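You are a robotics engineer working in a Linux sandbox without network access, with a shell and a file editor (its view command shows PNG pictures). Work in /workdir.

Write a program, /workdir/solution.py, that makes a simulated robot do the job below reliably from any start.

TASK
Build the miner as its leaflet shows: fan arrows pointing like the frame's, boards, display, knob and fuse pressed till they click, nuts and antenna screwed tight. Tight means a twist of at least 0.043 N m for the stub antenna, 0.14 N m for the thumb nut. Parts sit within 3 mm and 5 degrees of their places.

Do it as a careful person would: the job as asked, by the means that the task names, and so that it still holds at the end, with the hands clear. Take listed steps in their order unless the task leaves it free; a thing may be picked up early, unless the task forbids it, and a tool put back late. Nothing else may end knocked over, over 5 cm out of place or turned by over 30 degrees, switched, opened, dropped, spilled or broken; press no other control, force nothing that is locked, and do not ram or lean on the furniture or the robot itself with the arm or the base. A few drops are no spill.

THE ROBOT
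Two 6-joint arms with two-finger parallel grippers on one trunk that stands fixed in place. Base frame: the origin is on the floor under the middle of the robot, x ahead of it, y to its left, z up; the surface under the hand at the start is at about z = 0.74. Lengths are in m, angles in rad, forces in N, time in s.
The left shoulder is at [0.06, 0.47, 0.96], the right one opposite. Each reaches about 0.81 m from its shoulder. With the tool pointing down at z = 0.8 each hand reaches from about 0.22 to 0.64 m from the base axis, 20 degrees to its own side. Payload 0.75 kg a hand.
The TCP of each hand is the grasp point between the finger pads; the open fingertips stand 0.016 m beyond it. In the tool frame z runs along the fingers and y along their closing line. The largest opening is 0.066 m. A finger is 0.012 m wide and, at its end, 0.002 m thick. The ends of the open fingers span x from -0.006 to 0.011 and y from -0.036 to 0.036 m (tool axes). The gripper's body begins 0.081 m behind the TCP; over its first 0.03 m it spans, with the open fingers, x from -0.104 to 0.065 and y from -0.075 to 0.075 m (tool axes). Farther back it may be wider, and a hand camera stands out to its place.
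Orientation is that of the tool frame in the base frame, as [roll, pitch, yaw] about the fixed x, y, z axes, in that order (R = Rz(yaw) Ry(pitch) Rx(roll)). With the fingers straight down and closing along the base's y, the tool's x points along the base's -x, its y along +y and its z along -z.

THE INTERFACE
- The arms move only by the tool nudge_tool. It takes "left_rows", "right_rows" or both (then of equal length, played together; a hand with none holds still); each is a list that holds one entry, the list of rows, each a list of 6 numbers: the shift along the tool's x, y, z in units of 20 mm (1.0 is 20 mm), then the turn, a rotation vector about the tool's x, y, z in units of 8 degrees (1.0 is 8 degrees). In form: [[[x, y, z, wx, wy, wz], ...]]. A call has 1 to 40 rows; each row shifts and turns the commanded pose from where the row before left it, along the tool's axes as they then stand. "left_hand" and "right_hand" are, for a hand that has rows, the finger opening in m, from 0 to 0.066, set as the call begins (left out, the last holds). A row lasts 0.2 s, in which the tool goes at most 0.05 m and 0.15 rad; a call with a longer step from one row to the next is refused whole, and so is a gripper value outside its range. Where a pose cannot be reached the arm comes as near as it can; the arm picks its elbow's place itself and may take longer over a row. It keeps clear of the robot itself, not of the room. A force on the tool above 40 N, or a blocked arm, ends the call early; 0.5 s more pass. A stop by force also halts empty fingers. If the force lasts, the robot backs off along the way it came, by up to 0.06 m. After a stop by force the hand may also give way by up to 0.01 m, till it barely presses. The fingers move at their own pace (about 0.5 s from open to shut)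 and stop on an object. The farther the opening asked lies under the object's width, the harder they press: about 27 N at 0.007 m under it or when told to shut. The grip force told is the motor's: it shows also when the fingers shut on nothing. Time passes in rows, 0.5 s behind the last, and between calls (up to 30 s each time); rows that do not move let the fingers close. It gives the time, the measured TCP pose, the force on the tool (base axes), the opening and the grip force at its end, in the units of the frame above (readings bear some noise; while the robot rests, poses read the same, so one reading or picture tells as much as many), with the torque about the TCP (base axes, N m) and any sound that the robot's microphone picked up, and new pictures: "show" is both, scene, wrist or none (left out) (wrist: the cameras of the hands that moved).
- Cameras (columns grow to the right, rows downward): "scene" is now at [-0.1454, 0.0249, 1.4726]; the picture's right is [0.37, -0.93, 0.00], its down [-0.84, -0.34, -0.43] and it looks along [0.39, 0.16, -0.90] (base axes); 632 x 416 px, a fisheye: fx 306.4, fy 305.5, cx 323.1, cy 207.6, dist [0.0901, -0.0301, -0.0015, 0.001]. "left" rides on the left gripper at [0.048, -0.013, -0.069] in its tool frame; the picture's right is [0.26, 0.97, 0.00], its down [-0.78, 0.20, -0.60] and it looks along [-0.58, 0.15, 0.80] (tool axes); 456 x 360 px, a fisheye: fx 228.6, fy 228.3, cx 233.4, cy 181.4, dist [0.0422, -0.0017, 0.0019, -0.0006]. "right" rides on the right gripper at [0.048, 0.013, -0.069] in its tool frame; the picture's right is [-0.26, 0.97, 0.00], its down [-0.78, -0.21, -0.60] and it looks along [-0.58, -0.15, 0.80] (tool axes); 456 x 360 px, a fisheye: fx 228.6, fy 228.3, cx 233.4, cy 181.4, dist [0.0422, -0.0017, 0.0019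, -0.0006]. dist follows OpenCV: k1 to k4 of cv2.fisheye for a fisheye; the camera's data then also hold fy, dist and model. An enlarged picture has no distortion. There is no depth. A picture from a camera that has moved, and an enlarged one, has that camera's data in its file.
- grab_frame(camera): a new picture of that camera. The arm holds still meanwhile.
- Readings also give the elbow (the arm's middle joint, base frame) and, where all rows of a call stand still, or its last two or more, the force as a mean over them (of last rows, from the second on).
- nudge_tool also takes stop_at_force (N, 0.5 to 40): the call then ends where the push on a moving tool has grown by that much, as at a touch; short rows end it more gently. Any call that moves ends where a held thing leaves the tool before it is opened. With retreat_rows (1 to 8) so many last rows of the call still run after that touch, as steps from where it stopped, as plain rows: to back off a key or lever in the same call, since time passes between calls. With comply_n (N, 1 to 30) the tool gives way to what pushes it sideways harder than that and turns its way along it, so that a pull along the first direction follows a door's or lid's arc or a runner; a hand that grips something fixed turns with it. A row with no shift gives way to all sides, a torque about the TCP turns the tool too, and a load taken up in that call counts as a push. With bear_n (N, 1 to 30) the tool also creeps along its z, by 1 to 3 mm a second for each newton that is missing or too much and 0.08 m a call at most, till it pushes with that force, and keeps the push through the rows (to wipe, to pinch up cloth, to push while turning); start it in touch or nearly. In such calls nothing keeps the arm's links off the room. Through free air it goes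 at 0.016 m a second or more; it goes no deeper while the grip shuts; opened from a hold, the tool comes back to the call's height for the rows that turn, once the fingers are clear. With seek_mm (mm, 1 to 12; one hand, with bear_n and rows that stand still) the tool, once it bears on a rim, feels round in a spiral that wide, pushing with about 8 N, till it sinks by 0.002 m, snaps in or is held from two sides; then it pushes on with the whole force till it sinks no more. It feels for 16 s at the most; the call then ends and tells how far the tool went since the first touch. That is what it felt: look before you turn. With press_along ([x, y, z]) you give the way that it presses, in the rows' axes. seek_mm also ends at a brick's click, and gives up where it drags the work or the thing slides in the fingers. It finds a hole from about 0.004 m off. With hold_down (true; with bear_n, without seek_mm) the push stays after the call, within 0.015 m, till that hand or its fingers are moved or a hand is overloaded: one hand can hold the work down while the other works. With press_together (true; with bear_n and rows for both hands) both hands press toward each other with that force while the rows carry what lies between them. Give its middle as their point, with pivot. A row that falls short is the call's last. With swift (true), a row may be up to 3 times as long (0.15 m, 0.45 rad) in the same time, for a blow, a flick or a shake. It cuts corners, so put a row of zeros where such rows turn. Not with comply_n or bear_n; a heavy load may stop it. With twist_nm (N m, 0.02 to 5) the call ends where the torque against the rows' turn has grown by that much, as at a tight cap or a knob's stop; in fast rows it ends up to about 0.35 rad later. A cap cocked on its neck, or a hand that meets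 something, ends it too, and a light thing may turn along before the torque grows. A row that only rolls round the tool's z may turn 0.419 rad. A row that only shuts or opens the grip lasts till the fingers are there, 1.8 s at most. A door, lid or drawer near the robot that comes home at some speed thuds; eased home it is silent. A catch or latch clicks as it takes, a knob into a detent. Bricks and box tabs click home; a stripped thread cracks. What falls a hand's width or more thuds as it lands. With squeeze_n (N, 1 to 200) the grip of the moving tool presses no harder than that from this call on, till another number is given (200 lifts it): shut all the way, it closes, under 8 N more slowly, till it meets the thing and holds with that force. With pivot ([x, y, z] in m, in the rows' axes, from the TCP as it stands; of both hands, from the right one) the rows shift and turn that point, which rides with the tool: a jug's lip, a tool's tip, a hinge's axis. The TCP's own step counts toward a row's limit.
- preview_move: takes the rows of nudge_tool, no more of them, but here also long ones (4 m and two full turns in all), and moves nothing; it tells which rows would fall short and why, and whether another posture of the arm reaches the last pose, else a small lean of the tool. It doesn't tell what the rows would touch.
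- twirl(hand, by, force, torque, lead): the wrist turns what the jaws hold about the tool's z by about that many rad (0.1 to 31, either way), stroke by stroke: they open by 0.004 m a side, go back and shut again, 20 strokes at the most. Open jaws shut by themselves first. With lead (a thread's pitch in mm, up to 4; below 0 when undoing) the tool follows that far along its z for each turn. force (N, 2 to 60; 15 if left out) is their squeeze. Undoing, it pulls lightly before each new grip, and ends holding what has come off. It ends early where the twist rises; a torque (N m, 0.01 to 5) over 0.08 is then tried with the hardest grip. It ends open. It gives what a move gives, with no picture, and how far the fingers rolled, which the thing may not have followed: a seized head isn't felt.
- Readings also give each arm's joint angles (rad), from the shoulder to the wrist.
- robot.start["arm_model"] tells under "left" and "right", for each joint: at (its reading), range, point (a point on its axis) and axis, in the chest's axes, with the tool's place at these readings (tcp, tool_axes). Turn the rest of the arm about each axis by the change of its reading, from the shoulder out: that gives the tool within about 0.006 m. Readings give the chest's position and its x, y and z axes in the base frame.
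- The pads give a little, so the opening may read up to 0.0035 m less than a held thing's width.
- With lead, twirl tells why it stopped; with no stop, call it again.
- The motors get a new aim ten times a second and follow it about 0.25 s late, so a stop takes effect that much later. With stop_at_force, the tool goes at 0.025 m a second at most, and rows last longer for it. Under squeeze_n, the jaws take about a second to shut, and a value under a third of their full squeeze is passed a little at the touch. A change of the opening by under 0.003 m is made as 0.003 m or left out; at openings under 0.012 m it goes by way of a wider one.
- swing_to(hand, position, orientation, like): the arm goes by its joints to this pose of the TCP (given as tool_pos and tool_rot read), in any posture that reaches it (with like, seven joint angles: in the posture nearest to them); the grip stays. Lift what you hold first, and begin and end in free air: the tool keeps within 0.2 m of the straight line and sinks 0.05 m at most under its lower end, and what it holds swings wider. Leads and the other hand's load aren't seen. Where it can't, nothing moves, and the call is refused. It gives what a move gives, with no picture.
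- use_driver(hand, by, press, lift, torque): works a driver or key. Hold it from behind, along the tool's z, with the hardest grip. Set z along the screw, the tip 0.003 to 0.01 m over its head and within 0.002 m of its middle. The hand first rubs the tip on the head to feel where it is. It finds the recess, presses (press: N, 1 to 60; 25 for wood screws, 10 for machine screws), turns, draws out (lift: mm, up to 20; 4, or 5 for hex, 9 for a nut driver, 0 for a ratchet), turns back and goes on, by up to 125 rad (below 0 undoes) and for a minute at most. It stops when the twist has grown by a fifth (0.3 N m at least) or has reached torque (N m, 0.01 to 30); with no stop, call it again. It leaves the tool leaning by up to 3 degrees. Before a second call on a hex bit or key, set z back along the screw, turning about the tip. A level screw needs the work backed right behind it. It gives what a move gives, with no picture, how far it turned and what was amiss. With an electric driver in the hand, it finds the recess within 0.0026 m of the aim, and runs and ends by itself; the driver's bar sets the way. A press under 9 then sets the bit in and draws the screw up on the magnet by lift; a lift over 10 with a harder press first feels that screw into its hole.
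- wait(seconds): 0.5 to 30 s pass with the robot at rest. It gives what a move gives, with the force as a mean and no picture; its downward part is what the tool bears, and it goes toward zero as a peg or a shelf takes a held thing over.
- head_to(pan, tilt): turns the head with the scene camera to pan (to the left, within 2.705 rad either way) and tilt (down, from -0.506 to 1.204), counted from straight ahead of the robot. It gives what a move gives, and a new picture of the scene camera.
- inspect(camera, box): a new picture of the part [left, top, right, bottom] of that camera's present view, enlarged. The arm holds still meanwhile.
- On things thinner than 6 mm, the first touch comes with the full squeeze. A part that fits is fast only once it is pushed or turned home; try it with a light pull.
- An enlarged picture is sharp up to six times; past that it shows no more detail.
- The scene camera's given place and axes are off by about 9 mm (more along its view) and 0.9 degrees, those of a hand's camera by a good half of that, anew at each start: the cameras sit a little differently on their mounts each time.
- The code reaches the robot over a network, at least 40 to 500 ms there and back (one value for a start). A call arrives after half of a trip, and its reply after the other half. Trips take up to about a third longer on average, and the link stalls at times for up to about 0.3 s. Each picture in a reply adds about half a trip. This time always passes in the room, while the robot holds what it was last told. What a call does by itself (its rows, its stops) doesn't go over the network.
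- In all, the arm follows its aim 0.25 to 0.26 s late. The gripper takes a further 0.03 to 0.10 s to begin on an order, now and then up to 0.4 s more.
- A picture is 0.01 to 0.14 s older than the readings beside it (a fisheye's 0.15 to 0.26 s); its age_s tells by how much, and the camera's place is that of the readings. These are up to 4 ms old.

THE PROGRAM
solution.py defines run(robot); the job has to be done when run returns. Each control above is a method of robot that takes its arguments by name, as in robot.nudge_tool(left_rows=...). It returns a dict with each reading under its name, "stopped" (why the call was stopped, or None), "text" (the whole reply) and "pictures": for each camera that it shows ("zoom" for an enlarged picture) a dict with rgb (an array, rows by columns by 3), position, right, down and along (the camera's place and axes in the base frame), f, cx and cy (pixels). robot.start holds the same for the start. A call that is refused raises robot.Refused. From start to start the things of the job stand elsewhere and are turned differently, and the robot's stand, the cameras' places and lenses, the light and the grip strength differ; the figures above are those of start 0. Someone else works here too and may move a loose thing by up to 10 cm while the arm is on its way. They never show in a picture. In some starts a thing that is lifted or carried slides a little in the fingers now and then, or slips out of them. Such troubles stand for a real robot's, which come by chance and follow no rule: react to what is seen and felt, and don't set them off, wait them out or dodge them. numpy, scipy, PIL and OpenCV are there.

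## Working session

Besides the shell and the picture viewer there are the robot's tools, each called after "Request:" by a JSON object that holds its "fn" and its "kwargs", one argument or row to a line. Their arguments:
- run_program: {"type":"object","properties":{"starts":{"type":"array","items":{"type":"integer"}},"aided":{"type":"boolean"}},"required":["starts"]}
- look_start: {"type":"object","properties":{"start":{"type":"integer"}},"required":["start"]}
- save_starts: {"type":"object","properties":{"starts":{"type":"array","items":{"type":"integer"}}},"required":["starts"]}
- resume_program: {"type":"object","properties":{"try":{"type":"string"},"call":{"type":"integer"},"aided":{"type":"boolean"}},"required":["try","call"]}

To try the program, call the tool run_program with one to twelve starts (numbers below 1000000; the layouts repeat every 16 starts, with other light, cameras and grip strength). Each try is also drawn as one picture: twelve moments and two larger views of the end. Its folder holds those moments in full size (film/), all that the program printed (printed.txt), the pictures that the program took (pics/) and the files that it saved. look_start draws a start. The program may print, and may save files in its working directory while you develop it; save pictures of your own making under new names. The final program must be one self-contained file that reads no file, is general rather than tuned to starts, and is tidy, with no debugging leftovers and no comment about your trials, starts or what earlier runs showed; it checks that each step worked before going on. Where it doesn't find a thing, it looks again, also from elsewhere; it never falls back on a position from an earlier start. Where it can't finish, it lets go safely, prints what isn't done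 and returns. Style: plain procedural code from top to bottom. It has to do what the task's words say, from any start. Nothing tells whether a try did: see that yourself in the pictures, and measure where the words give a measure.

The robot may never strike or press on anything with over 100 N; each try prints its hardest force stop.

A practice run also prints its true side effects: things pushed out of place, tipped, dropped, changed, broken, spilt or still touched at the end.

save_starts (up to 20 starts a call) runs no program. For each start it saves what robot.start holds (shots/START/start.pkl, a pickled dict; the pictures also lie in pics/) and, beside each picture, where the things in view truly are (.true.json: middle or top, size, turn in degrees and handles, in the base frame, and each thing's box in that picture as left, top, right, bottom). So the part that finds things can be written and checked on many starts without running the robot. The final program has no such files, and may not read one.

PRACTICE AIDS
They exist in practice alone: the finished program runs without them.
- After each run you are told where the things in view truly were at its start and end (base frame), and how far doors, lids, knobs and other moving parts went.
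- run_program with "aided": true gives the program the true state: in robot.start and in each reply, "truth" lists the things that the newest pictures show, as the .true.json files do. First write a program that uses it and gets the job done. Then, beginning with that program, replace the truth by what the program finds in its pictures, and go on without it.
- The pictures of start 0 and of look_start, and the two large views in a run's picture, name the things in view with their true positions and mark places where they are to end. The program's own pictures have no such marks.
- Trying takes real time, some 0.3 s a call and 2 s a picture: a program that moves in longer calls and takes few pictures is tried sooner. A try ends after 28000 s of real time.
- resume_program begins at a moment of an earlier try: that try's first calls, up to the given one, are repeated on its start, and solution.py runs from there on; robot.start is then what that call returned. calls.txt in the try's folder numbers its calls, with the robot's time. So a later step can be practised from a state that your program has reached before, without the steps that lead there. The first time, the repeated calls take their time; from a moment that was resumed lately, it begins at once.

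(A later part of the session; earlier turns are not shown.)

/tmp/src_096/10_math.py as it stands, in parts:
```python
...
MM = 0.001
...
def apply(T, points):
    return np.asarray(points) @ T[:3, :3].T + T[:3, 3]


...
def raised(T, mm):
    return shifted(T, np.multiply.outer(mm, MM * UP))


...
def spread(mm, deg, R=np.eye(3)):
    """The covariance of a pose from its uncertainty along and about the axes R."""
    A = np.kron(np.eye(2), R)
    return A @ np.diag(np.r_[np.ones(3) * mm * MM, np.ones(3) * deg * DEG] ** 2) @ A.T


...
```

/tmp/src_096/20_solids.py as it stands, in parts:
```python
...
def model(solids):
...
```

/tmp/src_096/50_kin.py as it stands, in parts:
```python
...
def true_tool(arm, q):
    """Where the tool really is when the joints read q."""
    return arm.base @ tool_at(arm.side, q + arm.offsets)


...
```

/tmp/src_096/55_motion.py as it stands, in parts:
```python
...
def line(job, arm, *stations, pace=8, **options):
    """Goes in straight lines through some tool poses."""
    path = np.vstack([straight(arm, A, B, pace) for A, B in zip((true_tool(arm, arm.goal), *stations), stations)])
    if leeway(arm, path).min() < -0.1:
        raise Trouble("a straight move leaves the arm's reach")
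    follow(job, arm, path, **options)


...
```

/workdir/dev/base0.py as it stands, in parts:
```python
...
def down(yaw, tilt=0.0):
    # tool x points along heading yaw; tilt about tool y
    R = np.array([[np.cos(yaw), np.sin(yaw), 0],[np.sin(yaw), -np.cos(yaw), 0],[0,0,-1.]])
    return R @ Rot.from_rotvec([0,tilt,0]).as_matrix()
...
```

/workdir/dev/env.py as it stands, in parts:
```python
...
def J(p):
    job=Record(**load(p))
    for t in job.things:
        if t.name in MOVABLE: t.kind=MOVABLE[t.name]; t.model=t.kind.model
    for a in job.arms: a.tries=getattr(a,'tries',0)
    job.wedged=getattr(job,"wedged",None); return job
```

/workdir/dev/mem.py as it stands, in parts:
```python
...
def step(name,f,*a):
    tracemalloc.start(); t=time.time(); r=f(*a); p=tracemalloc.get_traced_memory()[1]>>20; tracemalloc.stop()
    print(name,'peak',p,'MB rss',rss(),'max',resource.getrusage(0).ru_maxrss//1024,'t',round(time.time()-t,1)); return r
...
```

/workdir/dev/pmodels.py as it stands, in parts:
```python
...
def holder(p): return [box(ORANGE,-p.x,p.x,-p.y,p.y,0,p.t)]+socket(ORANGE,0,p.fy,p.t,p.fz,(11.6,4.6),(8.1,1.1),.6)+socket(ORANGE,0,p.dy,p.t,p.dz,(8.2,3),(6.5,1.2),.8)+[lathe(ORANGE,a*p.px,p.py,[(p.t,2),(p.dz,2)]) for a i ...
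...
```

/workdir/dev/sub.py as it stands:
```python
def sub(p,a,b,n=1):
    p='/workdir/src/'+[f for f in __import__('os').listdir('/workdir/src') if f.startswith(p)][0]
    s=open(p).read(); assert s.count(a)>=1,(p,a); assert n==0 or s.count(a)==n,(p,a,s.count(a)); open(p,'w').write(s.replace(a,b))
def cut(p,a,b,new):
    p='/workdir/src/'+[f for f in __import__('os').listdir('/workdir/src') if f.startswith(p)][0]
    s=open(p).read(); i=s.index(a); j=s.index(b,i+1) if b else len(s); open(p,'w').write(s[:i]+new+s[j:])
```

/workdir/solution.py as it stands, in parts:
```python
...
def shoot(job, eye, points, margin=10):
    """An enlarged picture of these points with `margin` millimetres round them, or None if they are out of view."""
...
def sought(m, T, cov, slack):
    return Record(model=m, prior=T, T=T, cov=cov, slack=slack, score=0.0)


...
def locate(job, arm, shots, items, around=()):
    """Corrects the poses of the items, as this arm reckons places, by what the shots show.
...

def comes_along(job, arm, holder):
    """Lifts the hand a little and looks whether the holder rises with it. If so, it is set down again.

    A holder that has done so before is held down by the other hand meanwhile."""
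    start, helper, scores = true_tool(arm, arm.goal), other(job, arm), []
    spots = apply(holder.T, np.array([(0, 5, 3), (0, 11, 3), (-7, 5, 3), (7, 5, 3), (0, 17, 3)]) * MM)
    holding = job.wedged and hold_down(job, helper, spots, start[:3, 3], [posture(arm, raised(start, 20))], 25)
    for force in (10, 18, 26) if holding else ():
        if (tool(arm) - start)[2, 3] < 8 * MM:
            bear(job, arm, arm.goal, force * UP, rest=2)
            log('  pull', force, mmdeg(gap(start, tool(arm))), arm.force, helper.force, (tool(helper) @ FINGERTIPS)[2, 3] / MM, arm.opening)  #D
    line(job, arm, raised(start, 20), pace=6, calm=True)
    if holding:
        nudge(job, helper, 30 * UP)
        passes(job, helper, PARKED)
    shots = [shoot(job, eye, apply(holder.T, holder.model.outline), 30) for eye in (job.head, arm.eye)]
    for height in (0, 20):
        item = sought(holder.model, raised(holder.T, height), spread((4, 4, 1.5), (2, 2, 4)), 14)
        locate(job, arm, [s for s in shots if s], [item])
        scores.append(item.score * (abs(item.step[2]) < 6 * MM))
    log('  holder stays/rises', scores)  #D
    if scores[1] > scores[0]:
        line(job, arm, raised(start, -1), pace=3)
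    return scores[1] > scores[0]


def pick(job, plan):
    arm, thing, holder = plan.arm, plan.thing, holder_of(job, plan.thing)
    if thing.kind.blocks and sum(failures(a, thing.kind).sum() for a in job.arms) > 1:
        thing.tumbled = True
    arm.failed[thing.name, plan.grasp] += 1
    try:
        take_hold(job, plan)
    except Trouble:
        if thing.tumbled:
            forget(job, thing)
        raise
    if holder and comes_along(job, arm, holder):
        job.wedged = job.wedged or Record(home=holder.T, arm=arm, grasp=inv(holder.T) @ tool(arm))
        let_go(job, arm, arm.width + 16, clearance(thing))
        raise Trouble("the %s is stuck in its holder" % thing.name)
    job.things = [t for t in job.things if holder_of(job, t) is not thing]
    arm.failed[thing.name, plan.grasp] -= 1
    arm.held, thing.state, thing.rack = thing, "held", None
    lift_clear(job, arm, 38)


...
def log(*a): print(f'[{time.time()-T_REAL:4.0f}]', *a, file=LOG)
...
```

```bash
cd /workdir; rm -rf /tmp/src_102; cp -r src /tmp/src_102; cp /tmp/src_096/*.py src/; sed -i 's/if t.name in MOVABLE: t.kind=MOVABLE\[t.name\]; t.model=t.kind.model/if t.name in KINDS: t.kind=KINDS[t.name]; t.model=t.kind.model/' dev/env.py
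python3 - <<'EOF'
exec(open('dev/sub.py').read())
cut('75','def comes_along','def pick(job, plan)','''def stays_behind(job, arm, holder):
    """Lifts the hand a little and looks whether the holder stays on the table. If that is not seen, the hand goes back down."""
    start, scores = true_tool(arm, arm.goal), []
    line(job, arm, raised(start, 20), pace=6, calm=True)
    shots = [shoot(job, eye, apply(holder.T, holder.model.outline), 30) for eye in (job.head, arm.eye)]
    for height in (0, 20):
        item = sought(holder.model, raised(holder.T, height), spread((4, 4, 1.5), (2, 2, 4)), 14)
        locate(job, arm, [s for s in shots if s], [item])
        scores.append(item.score * (abs(item.step[2]) < 6 * MM))
    log('  holder stays/rises', scores)  #D
    stays = scores[0] > max(scores[1], 0.35)
    if not stays:
        line(job, arm, raised(start, -1), pace=3)
    return stays


''')
sub('75','if holder and comes_along(job, arm, holder):','if holder and not stays_behind(job, arm, holder):')
EOF
python3 build.py; python3 dev/lint.py; wc solution.py; cat src/10_math.py src/20_solids.py src/50_kin.py src/55_motion.py
```

```text
undefined []
unused []
  3117  21171 154953 solution.py
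from collections import Counter
from functools import lru_cache
from itertools import permutations, product
from types import SimpleNamespace as Record

import cv2
import numpy as np
from scipy.linalg import block_diag
from scipy.spatial.transform import Rotation

MM = 0.001
DEG = np.pi / 180
TABLE = 0.74
UP = np.array([0.0, 0.0, 1.0])


class Trouble(Exception):
    """A step did not work, and may be tried again after a fresh look."""


class Stuck(Exception):
    """The job cannot go on."""


# ---------------------------------------------------------------- poses

def turn(axis, angle):
    R = np.zeros(np.shape(angle) + (3, 3))
    i, j = (axis + 1) % 3, (axis + 2) % 3
    R[..., axis, axis] = 1
    R[..., i, i] = R[..., j, j] = np.cos(angle)
    R[..., j, i] = np.sin(angle)
    R[..., i, j] = -R[..., j, i]
    return R


def rx(angle):
    return turn(0, angle)


def ry(angle):
    return turn(1, angle)


def rz(angle):
    return turn(2, angle)


def exp_rot(v):
    return cv2.Rodrigues(np.asarray(v, float))[0]


def log_rot(R):
    return Rotation.from_matrix(R).as_rotvec()


def flipped(R):
    return np.swapaxes(R, -1, -2)


def pose(p=(0, 0, 0), R=np.eye(3)):
    T = np.zeros(np.broadcast_shapes(np.shape(p)[:-1], np.shape(R)[:-2]) + (4, 4))
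    T[..., :3, :3], T[..., :3, 3], T[..., 3, 3] = R, p, 1
    return T


def at(x=0, y=0, z=0, R=np.eye(3)):
    """A pose whose place is given in millimetres."""
    return pose((x * MM, y * MM, z * MM), R)


def inv(T):
    R = flipped(T[..., :3, :3])
    return pose(-(R @ T[..., :3, 3:])[..., 0], R)


def apply(T, points):
    return np.asarray(points) @ T[:3, :3].T + T[:3, 3]


def moved(T, step):
    """T shifted by step[:3] and turned about its own origin by step[3:], both in the outer axes."""
    return pose(T[:3, 3] + step[:3], exp_rot(step[3:]) @ T[:3, :3])


def shifted(T, shift):
    return pose(T[..., :3, 3] + shift, T[..., :3, :3])


def raised(T, mm):
    return shifted(T, np.multiply.outer(mm, MM * UP))


def gap(A, B):
    """The step that takes pose A to pose B."""
    return np.concatenate([B[..., :3, 3] - A[..., :3, 3], log_rot(B[..., :3, :3] @ flipped(A[..., :3, :3]))], axis=-1)


def carried(T, points):
    """The same points under each of several poses."""
    return points @ flipped(T[..., :3, :3]) + T[..., None, :3, 3]


def heading(T):
    return np.arctan2(T[1, 0], T[0, 0])


def tilt(T):
    return np.arccos(np.clip(T[2, 2], -1, 1))


def wrap(a):
    return (a + np.pi) % (2 * np.pi) - np.pi


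def norm(v):
    return np.linalg.norm(v, axis=-1)


def unit(v):
    return v / (norm(v)[..., None] + 1e-12)


def spread(mm, deg, R=np.eye(3)):
    """The covariance of a pose from its uncertainty along and about the axes R."""
    A = np.kron(np.eye(2), R)
    return A @ np.diag(np.r_[np.ones(3) * mm * MM, np.ones(3) * deg * DEG] ** 2) @ A.T


def lever(arm):
    """Turns a small step of a body into the step of a point that lies `arm` away on it."""
    A = np.eye(6)
    A[:3, 3:] = np.cross(arm, np.eye(3))
    return A



# ---------------------------------------------------------------- solids (given in millimetres)

def solid(colour, rings, axes="xyz", clear=False):
    """A convex body through rings of (u, v, w) corners; `axes` names what u, v and w are."""
    rings = np.array(rings, float)[:, :, [axes.index(a) for a in "xyz"]] * MM
    m, n = rings.shape[:2]
    after = np.roll(rings, -1, axis=1)
    sides = np.cross(after[1:] - rings[:-1], rings[1:] - after[:-1]).reshape(-1, 3)
    caps = np.cross(rings[[0, -1]], after[[0, -1]]).sum(1)
    normals = unit(np.vstack([sides, caps]) * 1e9)
    points = np.vstack([rings[:-1].reshape(-1, 3), rings[[0, -1], 0]])
    normals *= np.sign(((points - rings.mean((0, 1))) * normals).sum(1))[:, None]
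    face = np.arange((m - 1) * n).reshape(m - 1, n)
    band = np.vstack([np.full(n, face.size), face, np.full(n, face.size + 1)])
    return Record(colour=np.array(colour, float), clear=clear, corners=rings.reshape(-1, 3),
                  normals=normals, offsets=(points * normals).sum(1),
                  starts=np.vstack([rings.reshape(-1, 3), rings[:-1].reshape(-1, 3)]),
                  ends=np.vstack([after.reshape(-1, 3), rings[1:].reshape(-1, 3)]),
                  face_a=normals[np.r_[band[:-1].ravel(), face.ravel()]],
                  face_b=normals[np.r_[band[1:].ravel(), np.roll(face, 1, axis=1).ravel()]])


def prism(colour, outline, w0, w1, axes="xyz"):
    return solid(colour, [[(u, v, w) for u, v in outline] for w in (w0, w1)], axes)


def box(colour, x0, x1, y0, y1, z0, z1, bevel=0.0, clear=False):
    (x0, x1), (y0, y1) = sorted((x0, x1)), sorted((y0, y1))
    levels = [(z0, 0), (z1 - bevel, 0), (z1, bevel)] if bevel else [(z0, 0), (z1, 0)]
    return solid(colour, [[(x0 + b, y0 + b, z), (x1 - b, y0 + b, z), (x1 - b, y1 - b, z), (x0 + b, y1 - b, z)]
                          for z, b in levels], clear=clear)


def rounded(u, v, radius):
    """The outline of a rectangle with round corners, from its half sizes."""
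    return [(su * (u - radius) + radius * np.cos(a), sv * (v - radius) + radius * np.sin(a))
            for k, (su, sv) in enumerate(((1, 1), (-1, 1), (-1, -1), (1, -1)))
            for a in (k + np.linspace(0, 1, 5)) * np.pi / 2]


def lathe(colour, u, v, profile, axes="xyz", n=20):
    """A round body about the point (u, v), from its (height, radius) profile."""
    a = np.arange(n) * 2 * np.pi / n
    grow = 2 / (1 + np.cos(np.pi / n))
    return solid(colour, [np.c_[u + r * grow * np.cos(a), v + r * grow * np.sin(a), np.full(n, w)]
                          for w, r in profile], axes)


def spot(colour, u, v, w, radius, axes="xyz"):
    """A hole or a round mark in a face."""
    return lathe(colour, u, v, [(w - 0.03, radius), (w + 0.03, radius)], axes)


def arrow(colour, u, v, w, length, shaft, head, barb, axes="xyz"):
    u0, u1, u2 = u - length / 2, u + length / 2 - head, u + length / 2
    return [prism(colour, outline, w - 0.03, w + 0.03, axes) for outline in (
        [(u0, v - shaft), (u1, v - shaft), (u1, v + shaft), (u0, v + shaft)],
        [(u1, v - barb), (u2, v), (u1, v + barb)])]


def socket(colour, x, y, z0, z1, outer, inner, bevel):
    """Four walls about a slot; `outer` and `inner` are half sizes."""
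    return ([box(colour, x - outer[0], x + outer[0], y + s * inner[1], y + s * outer[1], z0, z1, bevel) for s in (1, -1)]
            + [box(colour, x + s * inner[0], x + s * outer[0], y - inner[1] - bevel, y + inner[1] + bevel, z0, z1, bevel)
               for s in (1, -1)])


def model(solids):
    m = Record(solids=solids)
    for name in ("starts", "ends", "face_a", "face_b", "corners"):
        setattr(m, name, np.vstack([getattr(s, name) for s in solids]))
    m.sharp = (m.face_a * m.face_b).sum(1) < 0.87
    m.edge_owner = np.repeat(np.arange(len(solids)), [len(s.starts) for s in solids])
    m.first = np.cumsum([0] + [len(s.corners) for s in solids])[:-1]
    m.low, m.high = m.corners.min(0), m.corners.max(0)
    m.middle = (m.low + m.high) / 2
    m.outline = np.array(np.meshgrid(*zip(m.low, m.high))).reshape(3, -1).T
    low, high = np.minimum.reduceat(m.corners, m.first), np.maximum.reduceat(m.corners, m.first)
    bulky = (high - low).min(1) > 0.1 * MM
    m.painted = ~bulky[m.edge_owner, None] * np.eye(3)[(high - low).argmin(1)][m.edge_owner]
    m.centres, m.halves = (low + high)[bulky] / 2, (high - low)[bulky] / 2
    return m


def dotted(m, step):
    """Points along a model's sharp edges, about `step` millimetres apart."""
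    points = np.vstack([np.linspace(a, b, int(norm(b - a) / (step * MM)) + 2)
                        for a, b in zip(m.starts[m.sharp], m.ends[m.sharp])])
    return points[np.unique(np.round(points / (0.5 * step * MM)), axis=0, return_index=True)[1]]


def placed(m, T):
    """The solids of a model, carried to the pose T."""
    R = T[:3, :3]
    return [Record(colour=s.colour, clear=s.clear, corners=apply(T, s.corners), starts=apply(T, s.starts),
                   ends=apply(T, s.ends), normals=s.normals @ R.T, offsets=s.offsets + s.normals @ R.T @ T[:3, 3],
                   face_a=s.face_a @ R.T, face_b=s.face_b @ R.T) for s in m.solids]


# ---------------------------------------------------------------- the arms' geometry

SHOULDER = np.array([0.06, 0.47, 0.96])
UPPER_ARM = np.array([0.05955, 0.0, 0.3])
FOREARM, HAND = 0.3, 0.2
LOWEST_JOINTS = np.array([-1.9, -1.0, 0.42, -1.6, 0.25, -2.98])
HIGHEST_JOINTS = np.array([1.9, 1.19, 2.7, 1.6, 2.14, 2.98])
SAG = np.array([2.4, 1.7]) * DEG
PLAY = np.array([0.2, 0.7, 0.27, 0.2, 0.15, 0.25]) * DEG
LEAST_STROKE = np.array([0.45, 0.8, 0.6, 0.5, 0.5, 0.5]) * DEG
STROKE = 2.7
STIFFNESS = np.array([80, 215, 230, 60, 85, 20])
MOST_BIAS = np.r_[4 * MM, 4 * MM, 9 * MM, [1.5 * DEG] * 3]
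FINGERTIPS = at(4, 0, 14.8)


def shoulder(side):
    return SHOULDER * (1, side, 1)


def linkage(side, q):
    """Elbow, wrist and tool pose for joint angles; `side` is 1 on the left and -1 on the right."""
    q = np.moveaxis(q, -1, 0)
    upper = rz(-side * q[0]) @ ry(q[1])
    fore = upper @ ry(q[2] - np.pi / 2)
    elbow = shoulder(side) + upper @ UPPER_ARM
    wrist = elbow + FOREARM * fore[..., 0]
    R = fore @ rx(-side * q[3]) @ ry(q[4]) @ rx(-side * q[5]) @ ry(np.pi / 2)
    return elbow, wrist, pose(wrist + HAND * R[..., 2], R)


def tool_at(side, q):
    return linkage(side, q)[2]


def joints_for(side, T):
    """The joint angles for tool poses; the arm is stretched out toward those that lie too far."""
    d = T[..., :3, 3] - HAND * T[..., :3, 2] - shoulder(side)
    upper, crook = norm(UPPER_ARM), np.arctan2(UPPER_ARM[0], UPPER_ARM[2])
    span = np.clip(norm(d), 0.05, upper + FOREARM - 1e-6)
    q0 = -side * np.arctan2(d[..., 1], d[..., 0])
    q1 = (np.arctan2(norm(d[..., :2]), d[..., 2]) - crook
          - np.arccos((upper ** 2 + span ** 2 - FOREARM ** 2) / (2 * upper * span)))
    q2 = np.pi + crook - np.arccos((upper ** 2 + FOREARM ** 2 - span ** 2) / (2 * upper * FOREARM))
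    M = flipped(rz(-side * q0) @ ry(q1 + q2 - np.pi / 2)) @ T[..., :3, :3] @ ry(-np.pi / 2)
    return np.stack([q0, q1, q2, -side * np.arctan2(M[..., 1, 0], -M[..., 2, 0]), np.arccos(np.clip(M[..., 0, 0], -1, 1)),
                     -side * np.arctan2(M[..., 0, 1], M[..., 0, 2])], axis=-1)


def true_tool(arm, q):
    """Where the tool really is when the joints read q."""
    return arm.base @ tool_at(arm.side, q + arm.offsets)


def posture(arm, T):
    """What the joints have to read for the tool to really be at T."""
    return joints_for(arm.side, inv(arm.base) @ T) - arm.offsets


def leeway(arm, q):
    """How far a posture is from the nearest limit, in radians; below zero it is out of reach."""
    both = np.minimum(q, q + arm.offsets), np.maximum(q, q + arm.offsets)
    return np.minimum(both[0] - LOWEST_JOINTS, HIGHEST_JOINTS - both[1]).min(-1)


def sag(side, q):
    """How far shoulder and elbow hang below their command."""
    elbow, wrist, T = linkage(side, q)
    load, hang = (wrist + T[..., :3, 3]) / 2, np.zeros(np.shape(q))
    hang[..., 1] = SAG[0] * norm((load - shoulder(side))[..., :2])
    hang[..., 2] = SAG[1] * norm((load - elbow)[..., :2])
    return hang


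def pointing_down(yaw, lean=0.0):
    """The tool's axes with its x toward `yaw` and its fingers leaning toward its x."""
    return rz(yaw) @ rx(np.pi) @ ry(lean)


# ---------------------------------------------------------------- talking to the robot

def read_pose(reply, name):
    return pose(reply[name + "_tool_pos"], Rotation.from_euler("xyz", reply[name + "_tool_rot"]).as_matrix())


def take_readings(job, reply):
    for arm in job.arms:
        told = np.delete(reply[arm.name + "_joint angles"], 2)
        solved = joints_for(arm.side, read_pose(reply, arm.name))
        arm.q = solved if np.abs(solved - told).max() < 1.0 * DEG else told
        arm.opening = reply[arm.name + "_opening"] / MM
        arm.squeeze = reply[arm.name + "_finger_force"]
        arm.force = np.array(reply[arm.name + "_contact_force"])
        arm.twist = reply[arm.name + "_torque"][2]


def call(job, control, **arguments):
    reply = getattr(job.robot, control)(**arguments)
    called(job, control, arguments, reply)  #D
    if control != "inspect":
        take_readings(job, reply)
        job.clicks += "snap" in reply["text"] or "click" in reply["text"]
        for arm in job.arms:
            arm.sure = arm.sure and arm.name + " hand out of reach" not in reply["text"]
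            if reply["stopped"]:
                lose_aim(arm)
    return reply


def tool(arm):
    return true_tool(arm, arm.q)


def other(job, arm):
    return job.arms[arm is job.arms[0]]


# ---------------------------------------------------------------- moving an arm

def on_grid(T):
    """A pose as the robot stores it, so that the commanded pose can be followed without drift."""
    angles = np.round(Rotation.from_matrix(T[:3, :3]).as_euler("xyz"), 3)
    return np.round(T[:3, 3], 4), angles


def aim_pose(arm, aim):
    p, angles = on_grid(tool_at(arm.side, aim))
    return pose(p, Rotation.from_euler("xyz", angles).as_matrix())


def rows_to(A, B):
    step = gap(A, B)
    n = int(max(norm(step[:3]) / 0.048, norm(step[3:]) / 0.145)) + 1
    rows = []
    for k in range(n):
        R = moved(A, step * k / n)[:3, :3]
        rows.append(np.r_[R.T @ step[:3] / 0.02, R.T @ step[3:] / (8 * DEG)] / n)
    return rows


def play(job, arm, aims, rest=1, opening=None, **options):
    """Commands the joint angles `aims`, a row each, and then stands still for `rest` rows."""
    rows = []
    for aim in aims:
        rows += rows_to(aim_pose(arm, arm.aim), aim_pose(arm, aim))
        arm.aim = aim
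    rows += [np.zeros(6)] * rest
    if opening is not None:
        options[arm.name + "_hand"] = float(np.clip(opening, 0, 66)) * MM
    while rows:
        reply = call(job, "nudge_tool", **{arm.name + "_rows": [np.array(rows[:40]).tolist()]}, **options)
        rows = rows[40:]
        if reply["stopped"]:
            break
    return reply


def lose_aim(arm):
    """After the robot has moved the command by itself, it is known only from the readings."""
    arm.goal, arm.lead, arm.sure = arm.q.copy(), np.zeros(6), False
    arm.aim = arm.goal - sag(arm.side, arm.goal)


def lead_to(arm, q):
    """The command for the next posture, which lies ahead of it by the joints' sag and friction."""
    arm.lead = np.clip(arm.lead + 3 * (q - arm.goal), -PLAY, PLAY)
    arm.goal = q
    return q - sag(arm.side, q) + arm.lead


def check_move(job, mover, reply):
    """Raises Trouble if a hand has lost its load, or if something has held up the arm that moved."""
    stop = reply["stopped"] or ""
    for arm in job.arms:
        if arm.held and (arm.opening < max(arm.width - 6, 0.35) or ("left the" in stop and "(%s" % other(job, arm).name not in stop)):
            thing, arm.held = arm.held, None
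            thing.T = tool(arm) @ arm.grip
            lose(job, thing)
            raise Trouble("the %s has slipped from the %s hand" % (thing.name, arm.name))
    if (stop and "left the" not in stop) or norm((tool(mover) - true_tool(mover, mover.goal))[:3, 3]) > 30 * MM:
        lose_aim(mover)
        raise Trouble("something is in the way of the %s arm" % mover.name)


def glide(job, arm, q):
    """Goes straight to a posture by the joints, which is exact and also makes the commanded pose known."""
    aim = lead_to(arm, q)
    p, angles = on_grid(tool_at(arm.side, aim))
    try:
        reply = call(job, "swing_to", hand=arm.name, position=p.tolist(), orientation=angles.tolist(),
                     like=np.insert(aim, 2, 0).tolist())
        if not reply["stopped"]:
            arm.aim, arm.sure = aim, True
    except job.robot.Refused:
        log('  REFUSED')  #D
        reply = play(job, arm, np.linspace(arm.aim, aim, int(np.abs(aim - arm.aim).max() / 0.13) + 2)[1:])
        if "out of reach" in reply["text"]:
            lose_aim(arm)
            raise Trouble("the %s arm comes too near the robot" % arm.name)
    check_move(job, arm, reply)


def follow(job, arm, path, calm=False, **options):
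    """Takes the joints through a path of postures.

    With `calm` the command falls back at the end, so that the arm does not creep on while pictures are taken."""
    if not arm.sure:
        glide(job, arm, arm.goal)
    aims = [lead_to(arm, q) for q in path]
    if calm:
        aims += [aims[-1]] * 3 + [aims[-1] - 0.8 * arm.lead]
        arm.lead = 0.2 * arm.lead
    check_move(job, arm, play(job, arm, aims, **options))


def eased(n):
    t = np.arange(1, n + 1) / n
    return t - 0.8 * np.sin(2 * np.pi * t) / (2 * np.pi)


def straight(arm, start, T, pace):
    """The postures of a straight line between two tool poses, about `pace` millimetres apart."""
    step = gap(start, T)
    n = int(max(norm(step[:3]) / (pace * MM), norm(step[3:]) / min(0.08, pace * DEG))) + 1
    return posture(arm, np.array([moved(start, t * step) for t in eased(n)]))


def line(job, arm, *stations, pace=8, **options):
    """Goes in straight lines through some tool poses."""
    path = np.vstack([straight(arm, A, B, pace) for A, B in zip((true_tool(arm, arm.goal), *stations), stations)])
    if leeway(arm, path).min() < -0.1:
        raise Trouble("a straight move leaves the arm's reach")
    follow(job, arm, path, **options)


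def set_fingers(job, arm, opening, rows=4, **options):
    return play(job, arm, [], rest=rows, opening=opening, **options)


def nudge(job, arm, shift):
    glide(job, arm, posture(arm, shifted(true_tool(arm, arm.goal), shift * MM)))


def lack(arm, T, points):
    """How far some points of the tool are beside, and how far over, where they would be at the pose T, in millimetres."""
    error = (apply(tool(arm), points) - apply(T, points)) / MM
    return norm(error[:, :2]).max(), error[:, 2].mean()


def arrive(job, arm, T, points, within):
    """Comes down to the tool pose T, again and again, till the readings put `points` where they belong.

    Each stroke turns every joint through its friction in the same way, so what it lacks repeats and can be learnt."""
    down = posture(arm, T) - posture(arm, raised(T, 9))
    way = np.where((down < -0.1 * DEG) & (np.arange(6) != 1), -1, 1)
    stroke = way * np.maximum(way * down, LEAST_STROKE)
    for k in range(10):
        q = posture(arm, moved(T, arm.bias))
        glide(job, arm, q - stroke)
        glide(job, arm, q)
        aside, over = lack(arm, T, points)
        log('    arrive', k, round(over, 1), round(aside, 1))  #D
        if aside < within * (1 + 0.1 * k) and abs(over) < 1.2:
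            return
        if k and max(aside, over) > (12 if k == 1 else 5):
            raise Trouble("something is in the way of the %s hand" % arm.name)
        arm.bias = np.clip(arm.bias + max(1 / (k + 1), 0.3) * gap(tool(arm), T), -MOST_BIAS, MOST_BIAS)


def ease_off(job, arm, q):
    """Takes the push off a hand that touches something in the posture q."""
    arm.goal, arm.lead = q, np.zeros(6)
    glide(job, arm, q)


def bear(job, arm, q, force, **options):
    """Commands the posture q and as much beyond it as the joints give way when the tool pushes with `force`."""
    reached = tool_at(arm.side, q + np.vstack([np.zeros(6), 1e-5 * np.eye(6)]))
    tips = carried(reached, FINGERTIPS[None, :3, 3])[:, 0]
    torque = (tips[1:] - tips[0]) @ force / 1e-5
    aim = q - sag(arm.side, q) + torque / STIFFNESS + np.clip(torque / STIFFNESS, -PLAY, PLAY)
    return play(job, arm, arm.aim + eased(3)[:, None] * (aim - arm.aim), **options)
```

```bash
cd /workdir; head -12 solution.py; cat build.py; grep -v '#D$' -n src/*.py | awk -F: '{l=$0; sub(/^[^:]*:[^:]*:/,"",l); if (length(l)>130) print $1":"$2": "length(l)": "l}'; grep -n "let_go(" src/*.py | cut -c1-170
```

```text
from collections import Counter
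from functools import lru_cache
from itertools import permutations, product
from types import SimpleNamespace as Record

import cv2
import numpy as np
from scipy.linalg import block_diag
from scipy.spatial.transform import Rotation

MM = 0.001
DEG = np.pi / 180
"""build.py [dev tail ...]: concatenates src into solution.py; without a tail, the lines marked #D are left out."""
import glob,sys,re
src=''.join(open(f).read() for f in sorted(glob.glob('/workdir/src/*.py')))
if len(sys.argv)>1:
    src+=open('/workdir/dev/hooks.py').read()+''.join('\n'+(open(f).read() if f.endswith('.py') else f) for f in sys.argv[1:] if f!='-')
else:
    src=''.join(l for l in src.splitlines(True) if not l.rstrip().endswith('#D')).rstrip()+'\n'
compile(src,'solution.py','exec')
open('/workdir/solution.py','w').write(src)
src/30_models.py:78: 132:         solids += [box(GOLD, a * 25, a * 35, -3.5, 3.5, 56.6, 64.3), lathe(GOLD, a * 30, 0, [(64.3, 1.9), (70.1, 1.9), (72, 0.75)])]
src/30_models.py:109: 145: NUT = model([lathe(GOLD, 0, 0, [(0, 5), (4, 5)]), lathe(GOLD, 0, 0, [(4, 9.9), (13, 9.9)], n=24), *(spot(DARK, 0, 0, z, 2.75) for z in (0, 13))])
src/52_kinds.py:65: 131:     kind("display", DISPLAY, grasps(36, 0, 3, 4.5, ALONG_X) + grasps(20, 0, -2.8, 1.5, ALONG_Y, lying=DISPLAY_AT_REST, fine=False),
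src/52_kinds.py:69: 133:          falls=(on_end(7, 7.9), on_side(0, 13.6, 180)), blocks=[("y", -0.5, 0.5, -7.9, 7.9, 0, 13.3), ("z", -5, 5, -5, 5, 0, 13.6)]),
src/55_motion.py:96: 134:         if arm.held and (arm.opening < max(arm.width - 6, 0.35) or ("left the" in stop and "(%s" % other(job, arm).name not in stop)):
src/65_plan.py:4: 134:               + [box(DARK, -100, x, s * 470 - y, s * 470 + y, 800, z) for s in BOTH for x, y, z in ((185, 65, 915), (155, 112, 915))])
src/65_plan.py:131: 131:     if room_between(arm, np.array(postures), 66, arm_bodies(second, second.q)).min() < 20 * MM and not passes(job, second, PARKED):
src/66_find.py:101: 134:     small = cv2.resize(np.dstack([mask, shot.shades == 0]).astype(np.float32), None, fx=1 / k, fy=1 / k, interpolation=cv2.INTER_AREA)
src/66_find.py:170: 137:           "panel rack": (PANEL_RACK, [("fan guard", at(0, y, 5)) for y in (-42, -14)] + [("side panel", at(0, y, 5)) for y in (14, 42)])}
src/67_fallen.py:86: 151:                 score = score + cv2.filter2D(gains[n], -1, np.float32(code == n).reshape(own.shape[:2]), anchor=(0, 0))[:2 * reach + 1, :2 * reach + 1]
src/67_fallen.py:94: 139:     matches = [m for uv in odd_spots(shot, k, known, near) for m in colour_matches(shot, k, uv, known, orientations(len(k.turns)), 28, 10)]
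src/67_fallen.py:97: 161:         matches = [colour_matches(shot, k, m.uv, known, [exp_rot(way * angle * DEG) @ m.R for way in ways], 44, 3)[0] for m in matches[:count]] + matches[count:]
src/68_stock.py:89: 133:     look = looks_of("", model([s for t in group for s in placed(t.model, inv(origin) @ t.T)]), "", 0, 0, (0, 0, 0), 120, enough=0.42)
src/68_stock.py:106: 135:     places += [(raised(base.T @ seat, 3 * bool(k.push or k.twist)), miner(job)[0]) for base in fitted(job, k.base) for seat in k.seats]
src/68_stock.py:125: 131:         for T in search(shot, look, in_view(job, shot), lacking(job, name)) if lacking(job, name) and name not in job.lost else ():
src/68_stock.py:167: 147:             job.scenery.append((model([box(WHITE, -length / 2, length / 2, -width / 2, width / 2, 0, 12)]), at(x, y, TABLE / MM, rz(angle * DEG))))
src/70_start.py:4: 148:     job = Record(robot=robot, things=[], scenery=[], lost=[], last_seen={}, searches=0, sightings=[], threads={}, clicks=0, doubt=4, surveyed=False)
src/72_choose.py:63: 131:         ways = np.array([[G for G, *_ in grasps(width, x, 0, top - depth, ALONG_Y, STEEP_LEANS, lying=lying)] for depth in depths])
src/72_choose.py:73: 137:     more = {field: np.concatenate([vars(k)[field], values]) for field, values in zip(("grasps", "widths", "fine", "extra"), zip(*holds))}
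src/72_choose.py:96: 134:     """The holder in which a fuse stands, if any. It may be wedged there, and comes out best when taken by its ends, from the side."""
src/72_choose.py:276: 142:             righting = np.minimum(righting, np.transpose([spot_costs(arm, then, resting_spots(rest)).min(0) + 15 * step for arm in job.arms]))
src/72_choose.py:374: 132:         costs = 1.5 * np.stack([seat_costs(arm, plain, seats).min(1).reshape(len(places), len(k.seats), -1) for arm in job.arms], 2)
src/72_choose.py:383: 133: MINER = model([box(BLACK, -85, 85, -48, 48, 0, 100), box(BLACK, -38, 34, -36, 34, 100, 115), box(BLACK, -71, -57, 17, 31, 100, 146)])
src/72_choose.py:397: 131:     near = np.array([footprint_room(table_map([(t.model, t.T)]), FRAME, places) < 30 * MM for t in parts]).reshape(-1, len(places))
src/75_handle.py:102: 138:         descend(job, arm, T, (height - 15) * way_out(T), widest_opening(job, arm, shifted(T, (thing.T - seen)[:3, 3]), width + 24 * skew))
src/75_handle.py:327: 133:         line(job, arm, raised(true_tool(arm, arm.goal), (over_seat(work, k.depth + 7) - tool(arm))[2, 3] / MM), pace=5, calm=entered)
src/75_handle.py:401: 132:     return raised(pose((*place[:2, 3], (work.local @ work.seat)[2, 3])), max(k.run - work.thread.turned, 0) * k.pitch / (2 * np.pi))
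src/80_job.py:29: 134:     return [t for part in loose(job, name) for t in lying_on(job, part)] + [movable[i] for i in np.argsort(gaps) if gaps[i] < 45 * MM]
src/75_handle.py:70:        let_go(job, arm, opening, way)
src/75_handle.py:134:        let_go(job, arm, arm.width + 16, clearance(thing))
src/75_handle.py:157:    let_go(job, arm, least_opening(arm.width), clearance(plan.thing))
src/75_handle.py:160:def let_go(job, arm, opening, way):
src/75_handle.py:187:    let_go(job, arm, widest_opening(job, arm, T, arm.width, 14), clearance(thing))
src/75_handle.py:213:    let_go(job, giver, least_opening(giver.width + 5), -40 * tool(giver)[:3, 2])
src/75_handle.py:325:            let_go(job, arm, least_opening(arm.width), max(clearance(thing), 40))
src/75_handle.py:505:    let_go(job, arm, widest_opening(job, arm, thing.T @ inv(arm.grip), arm.width, 12), max(clearance(thing), 40))
```

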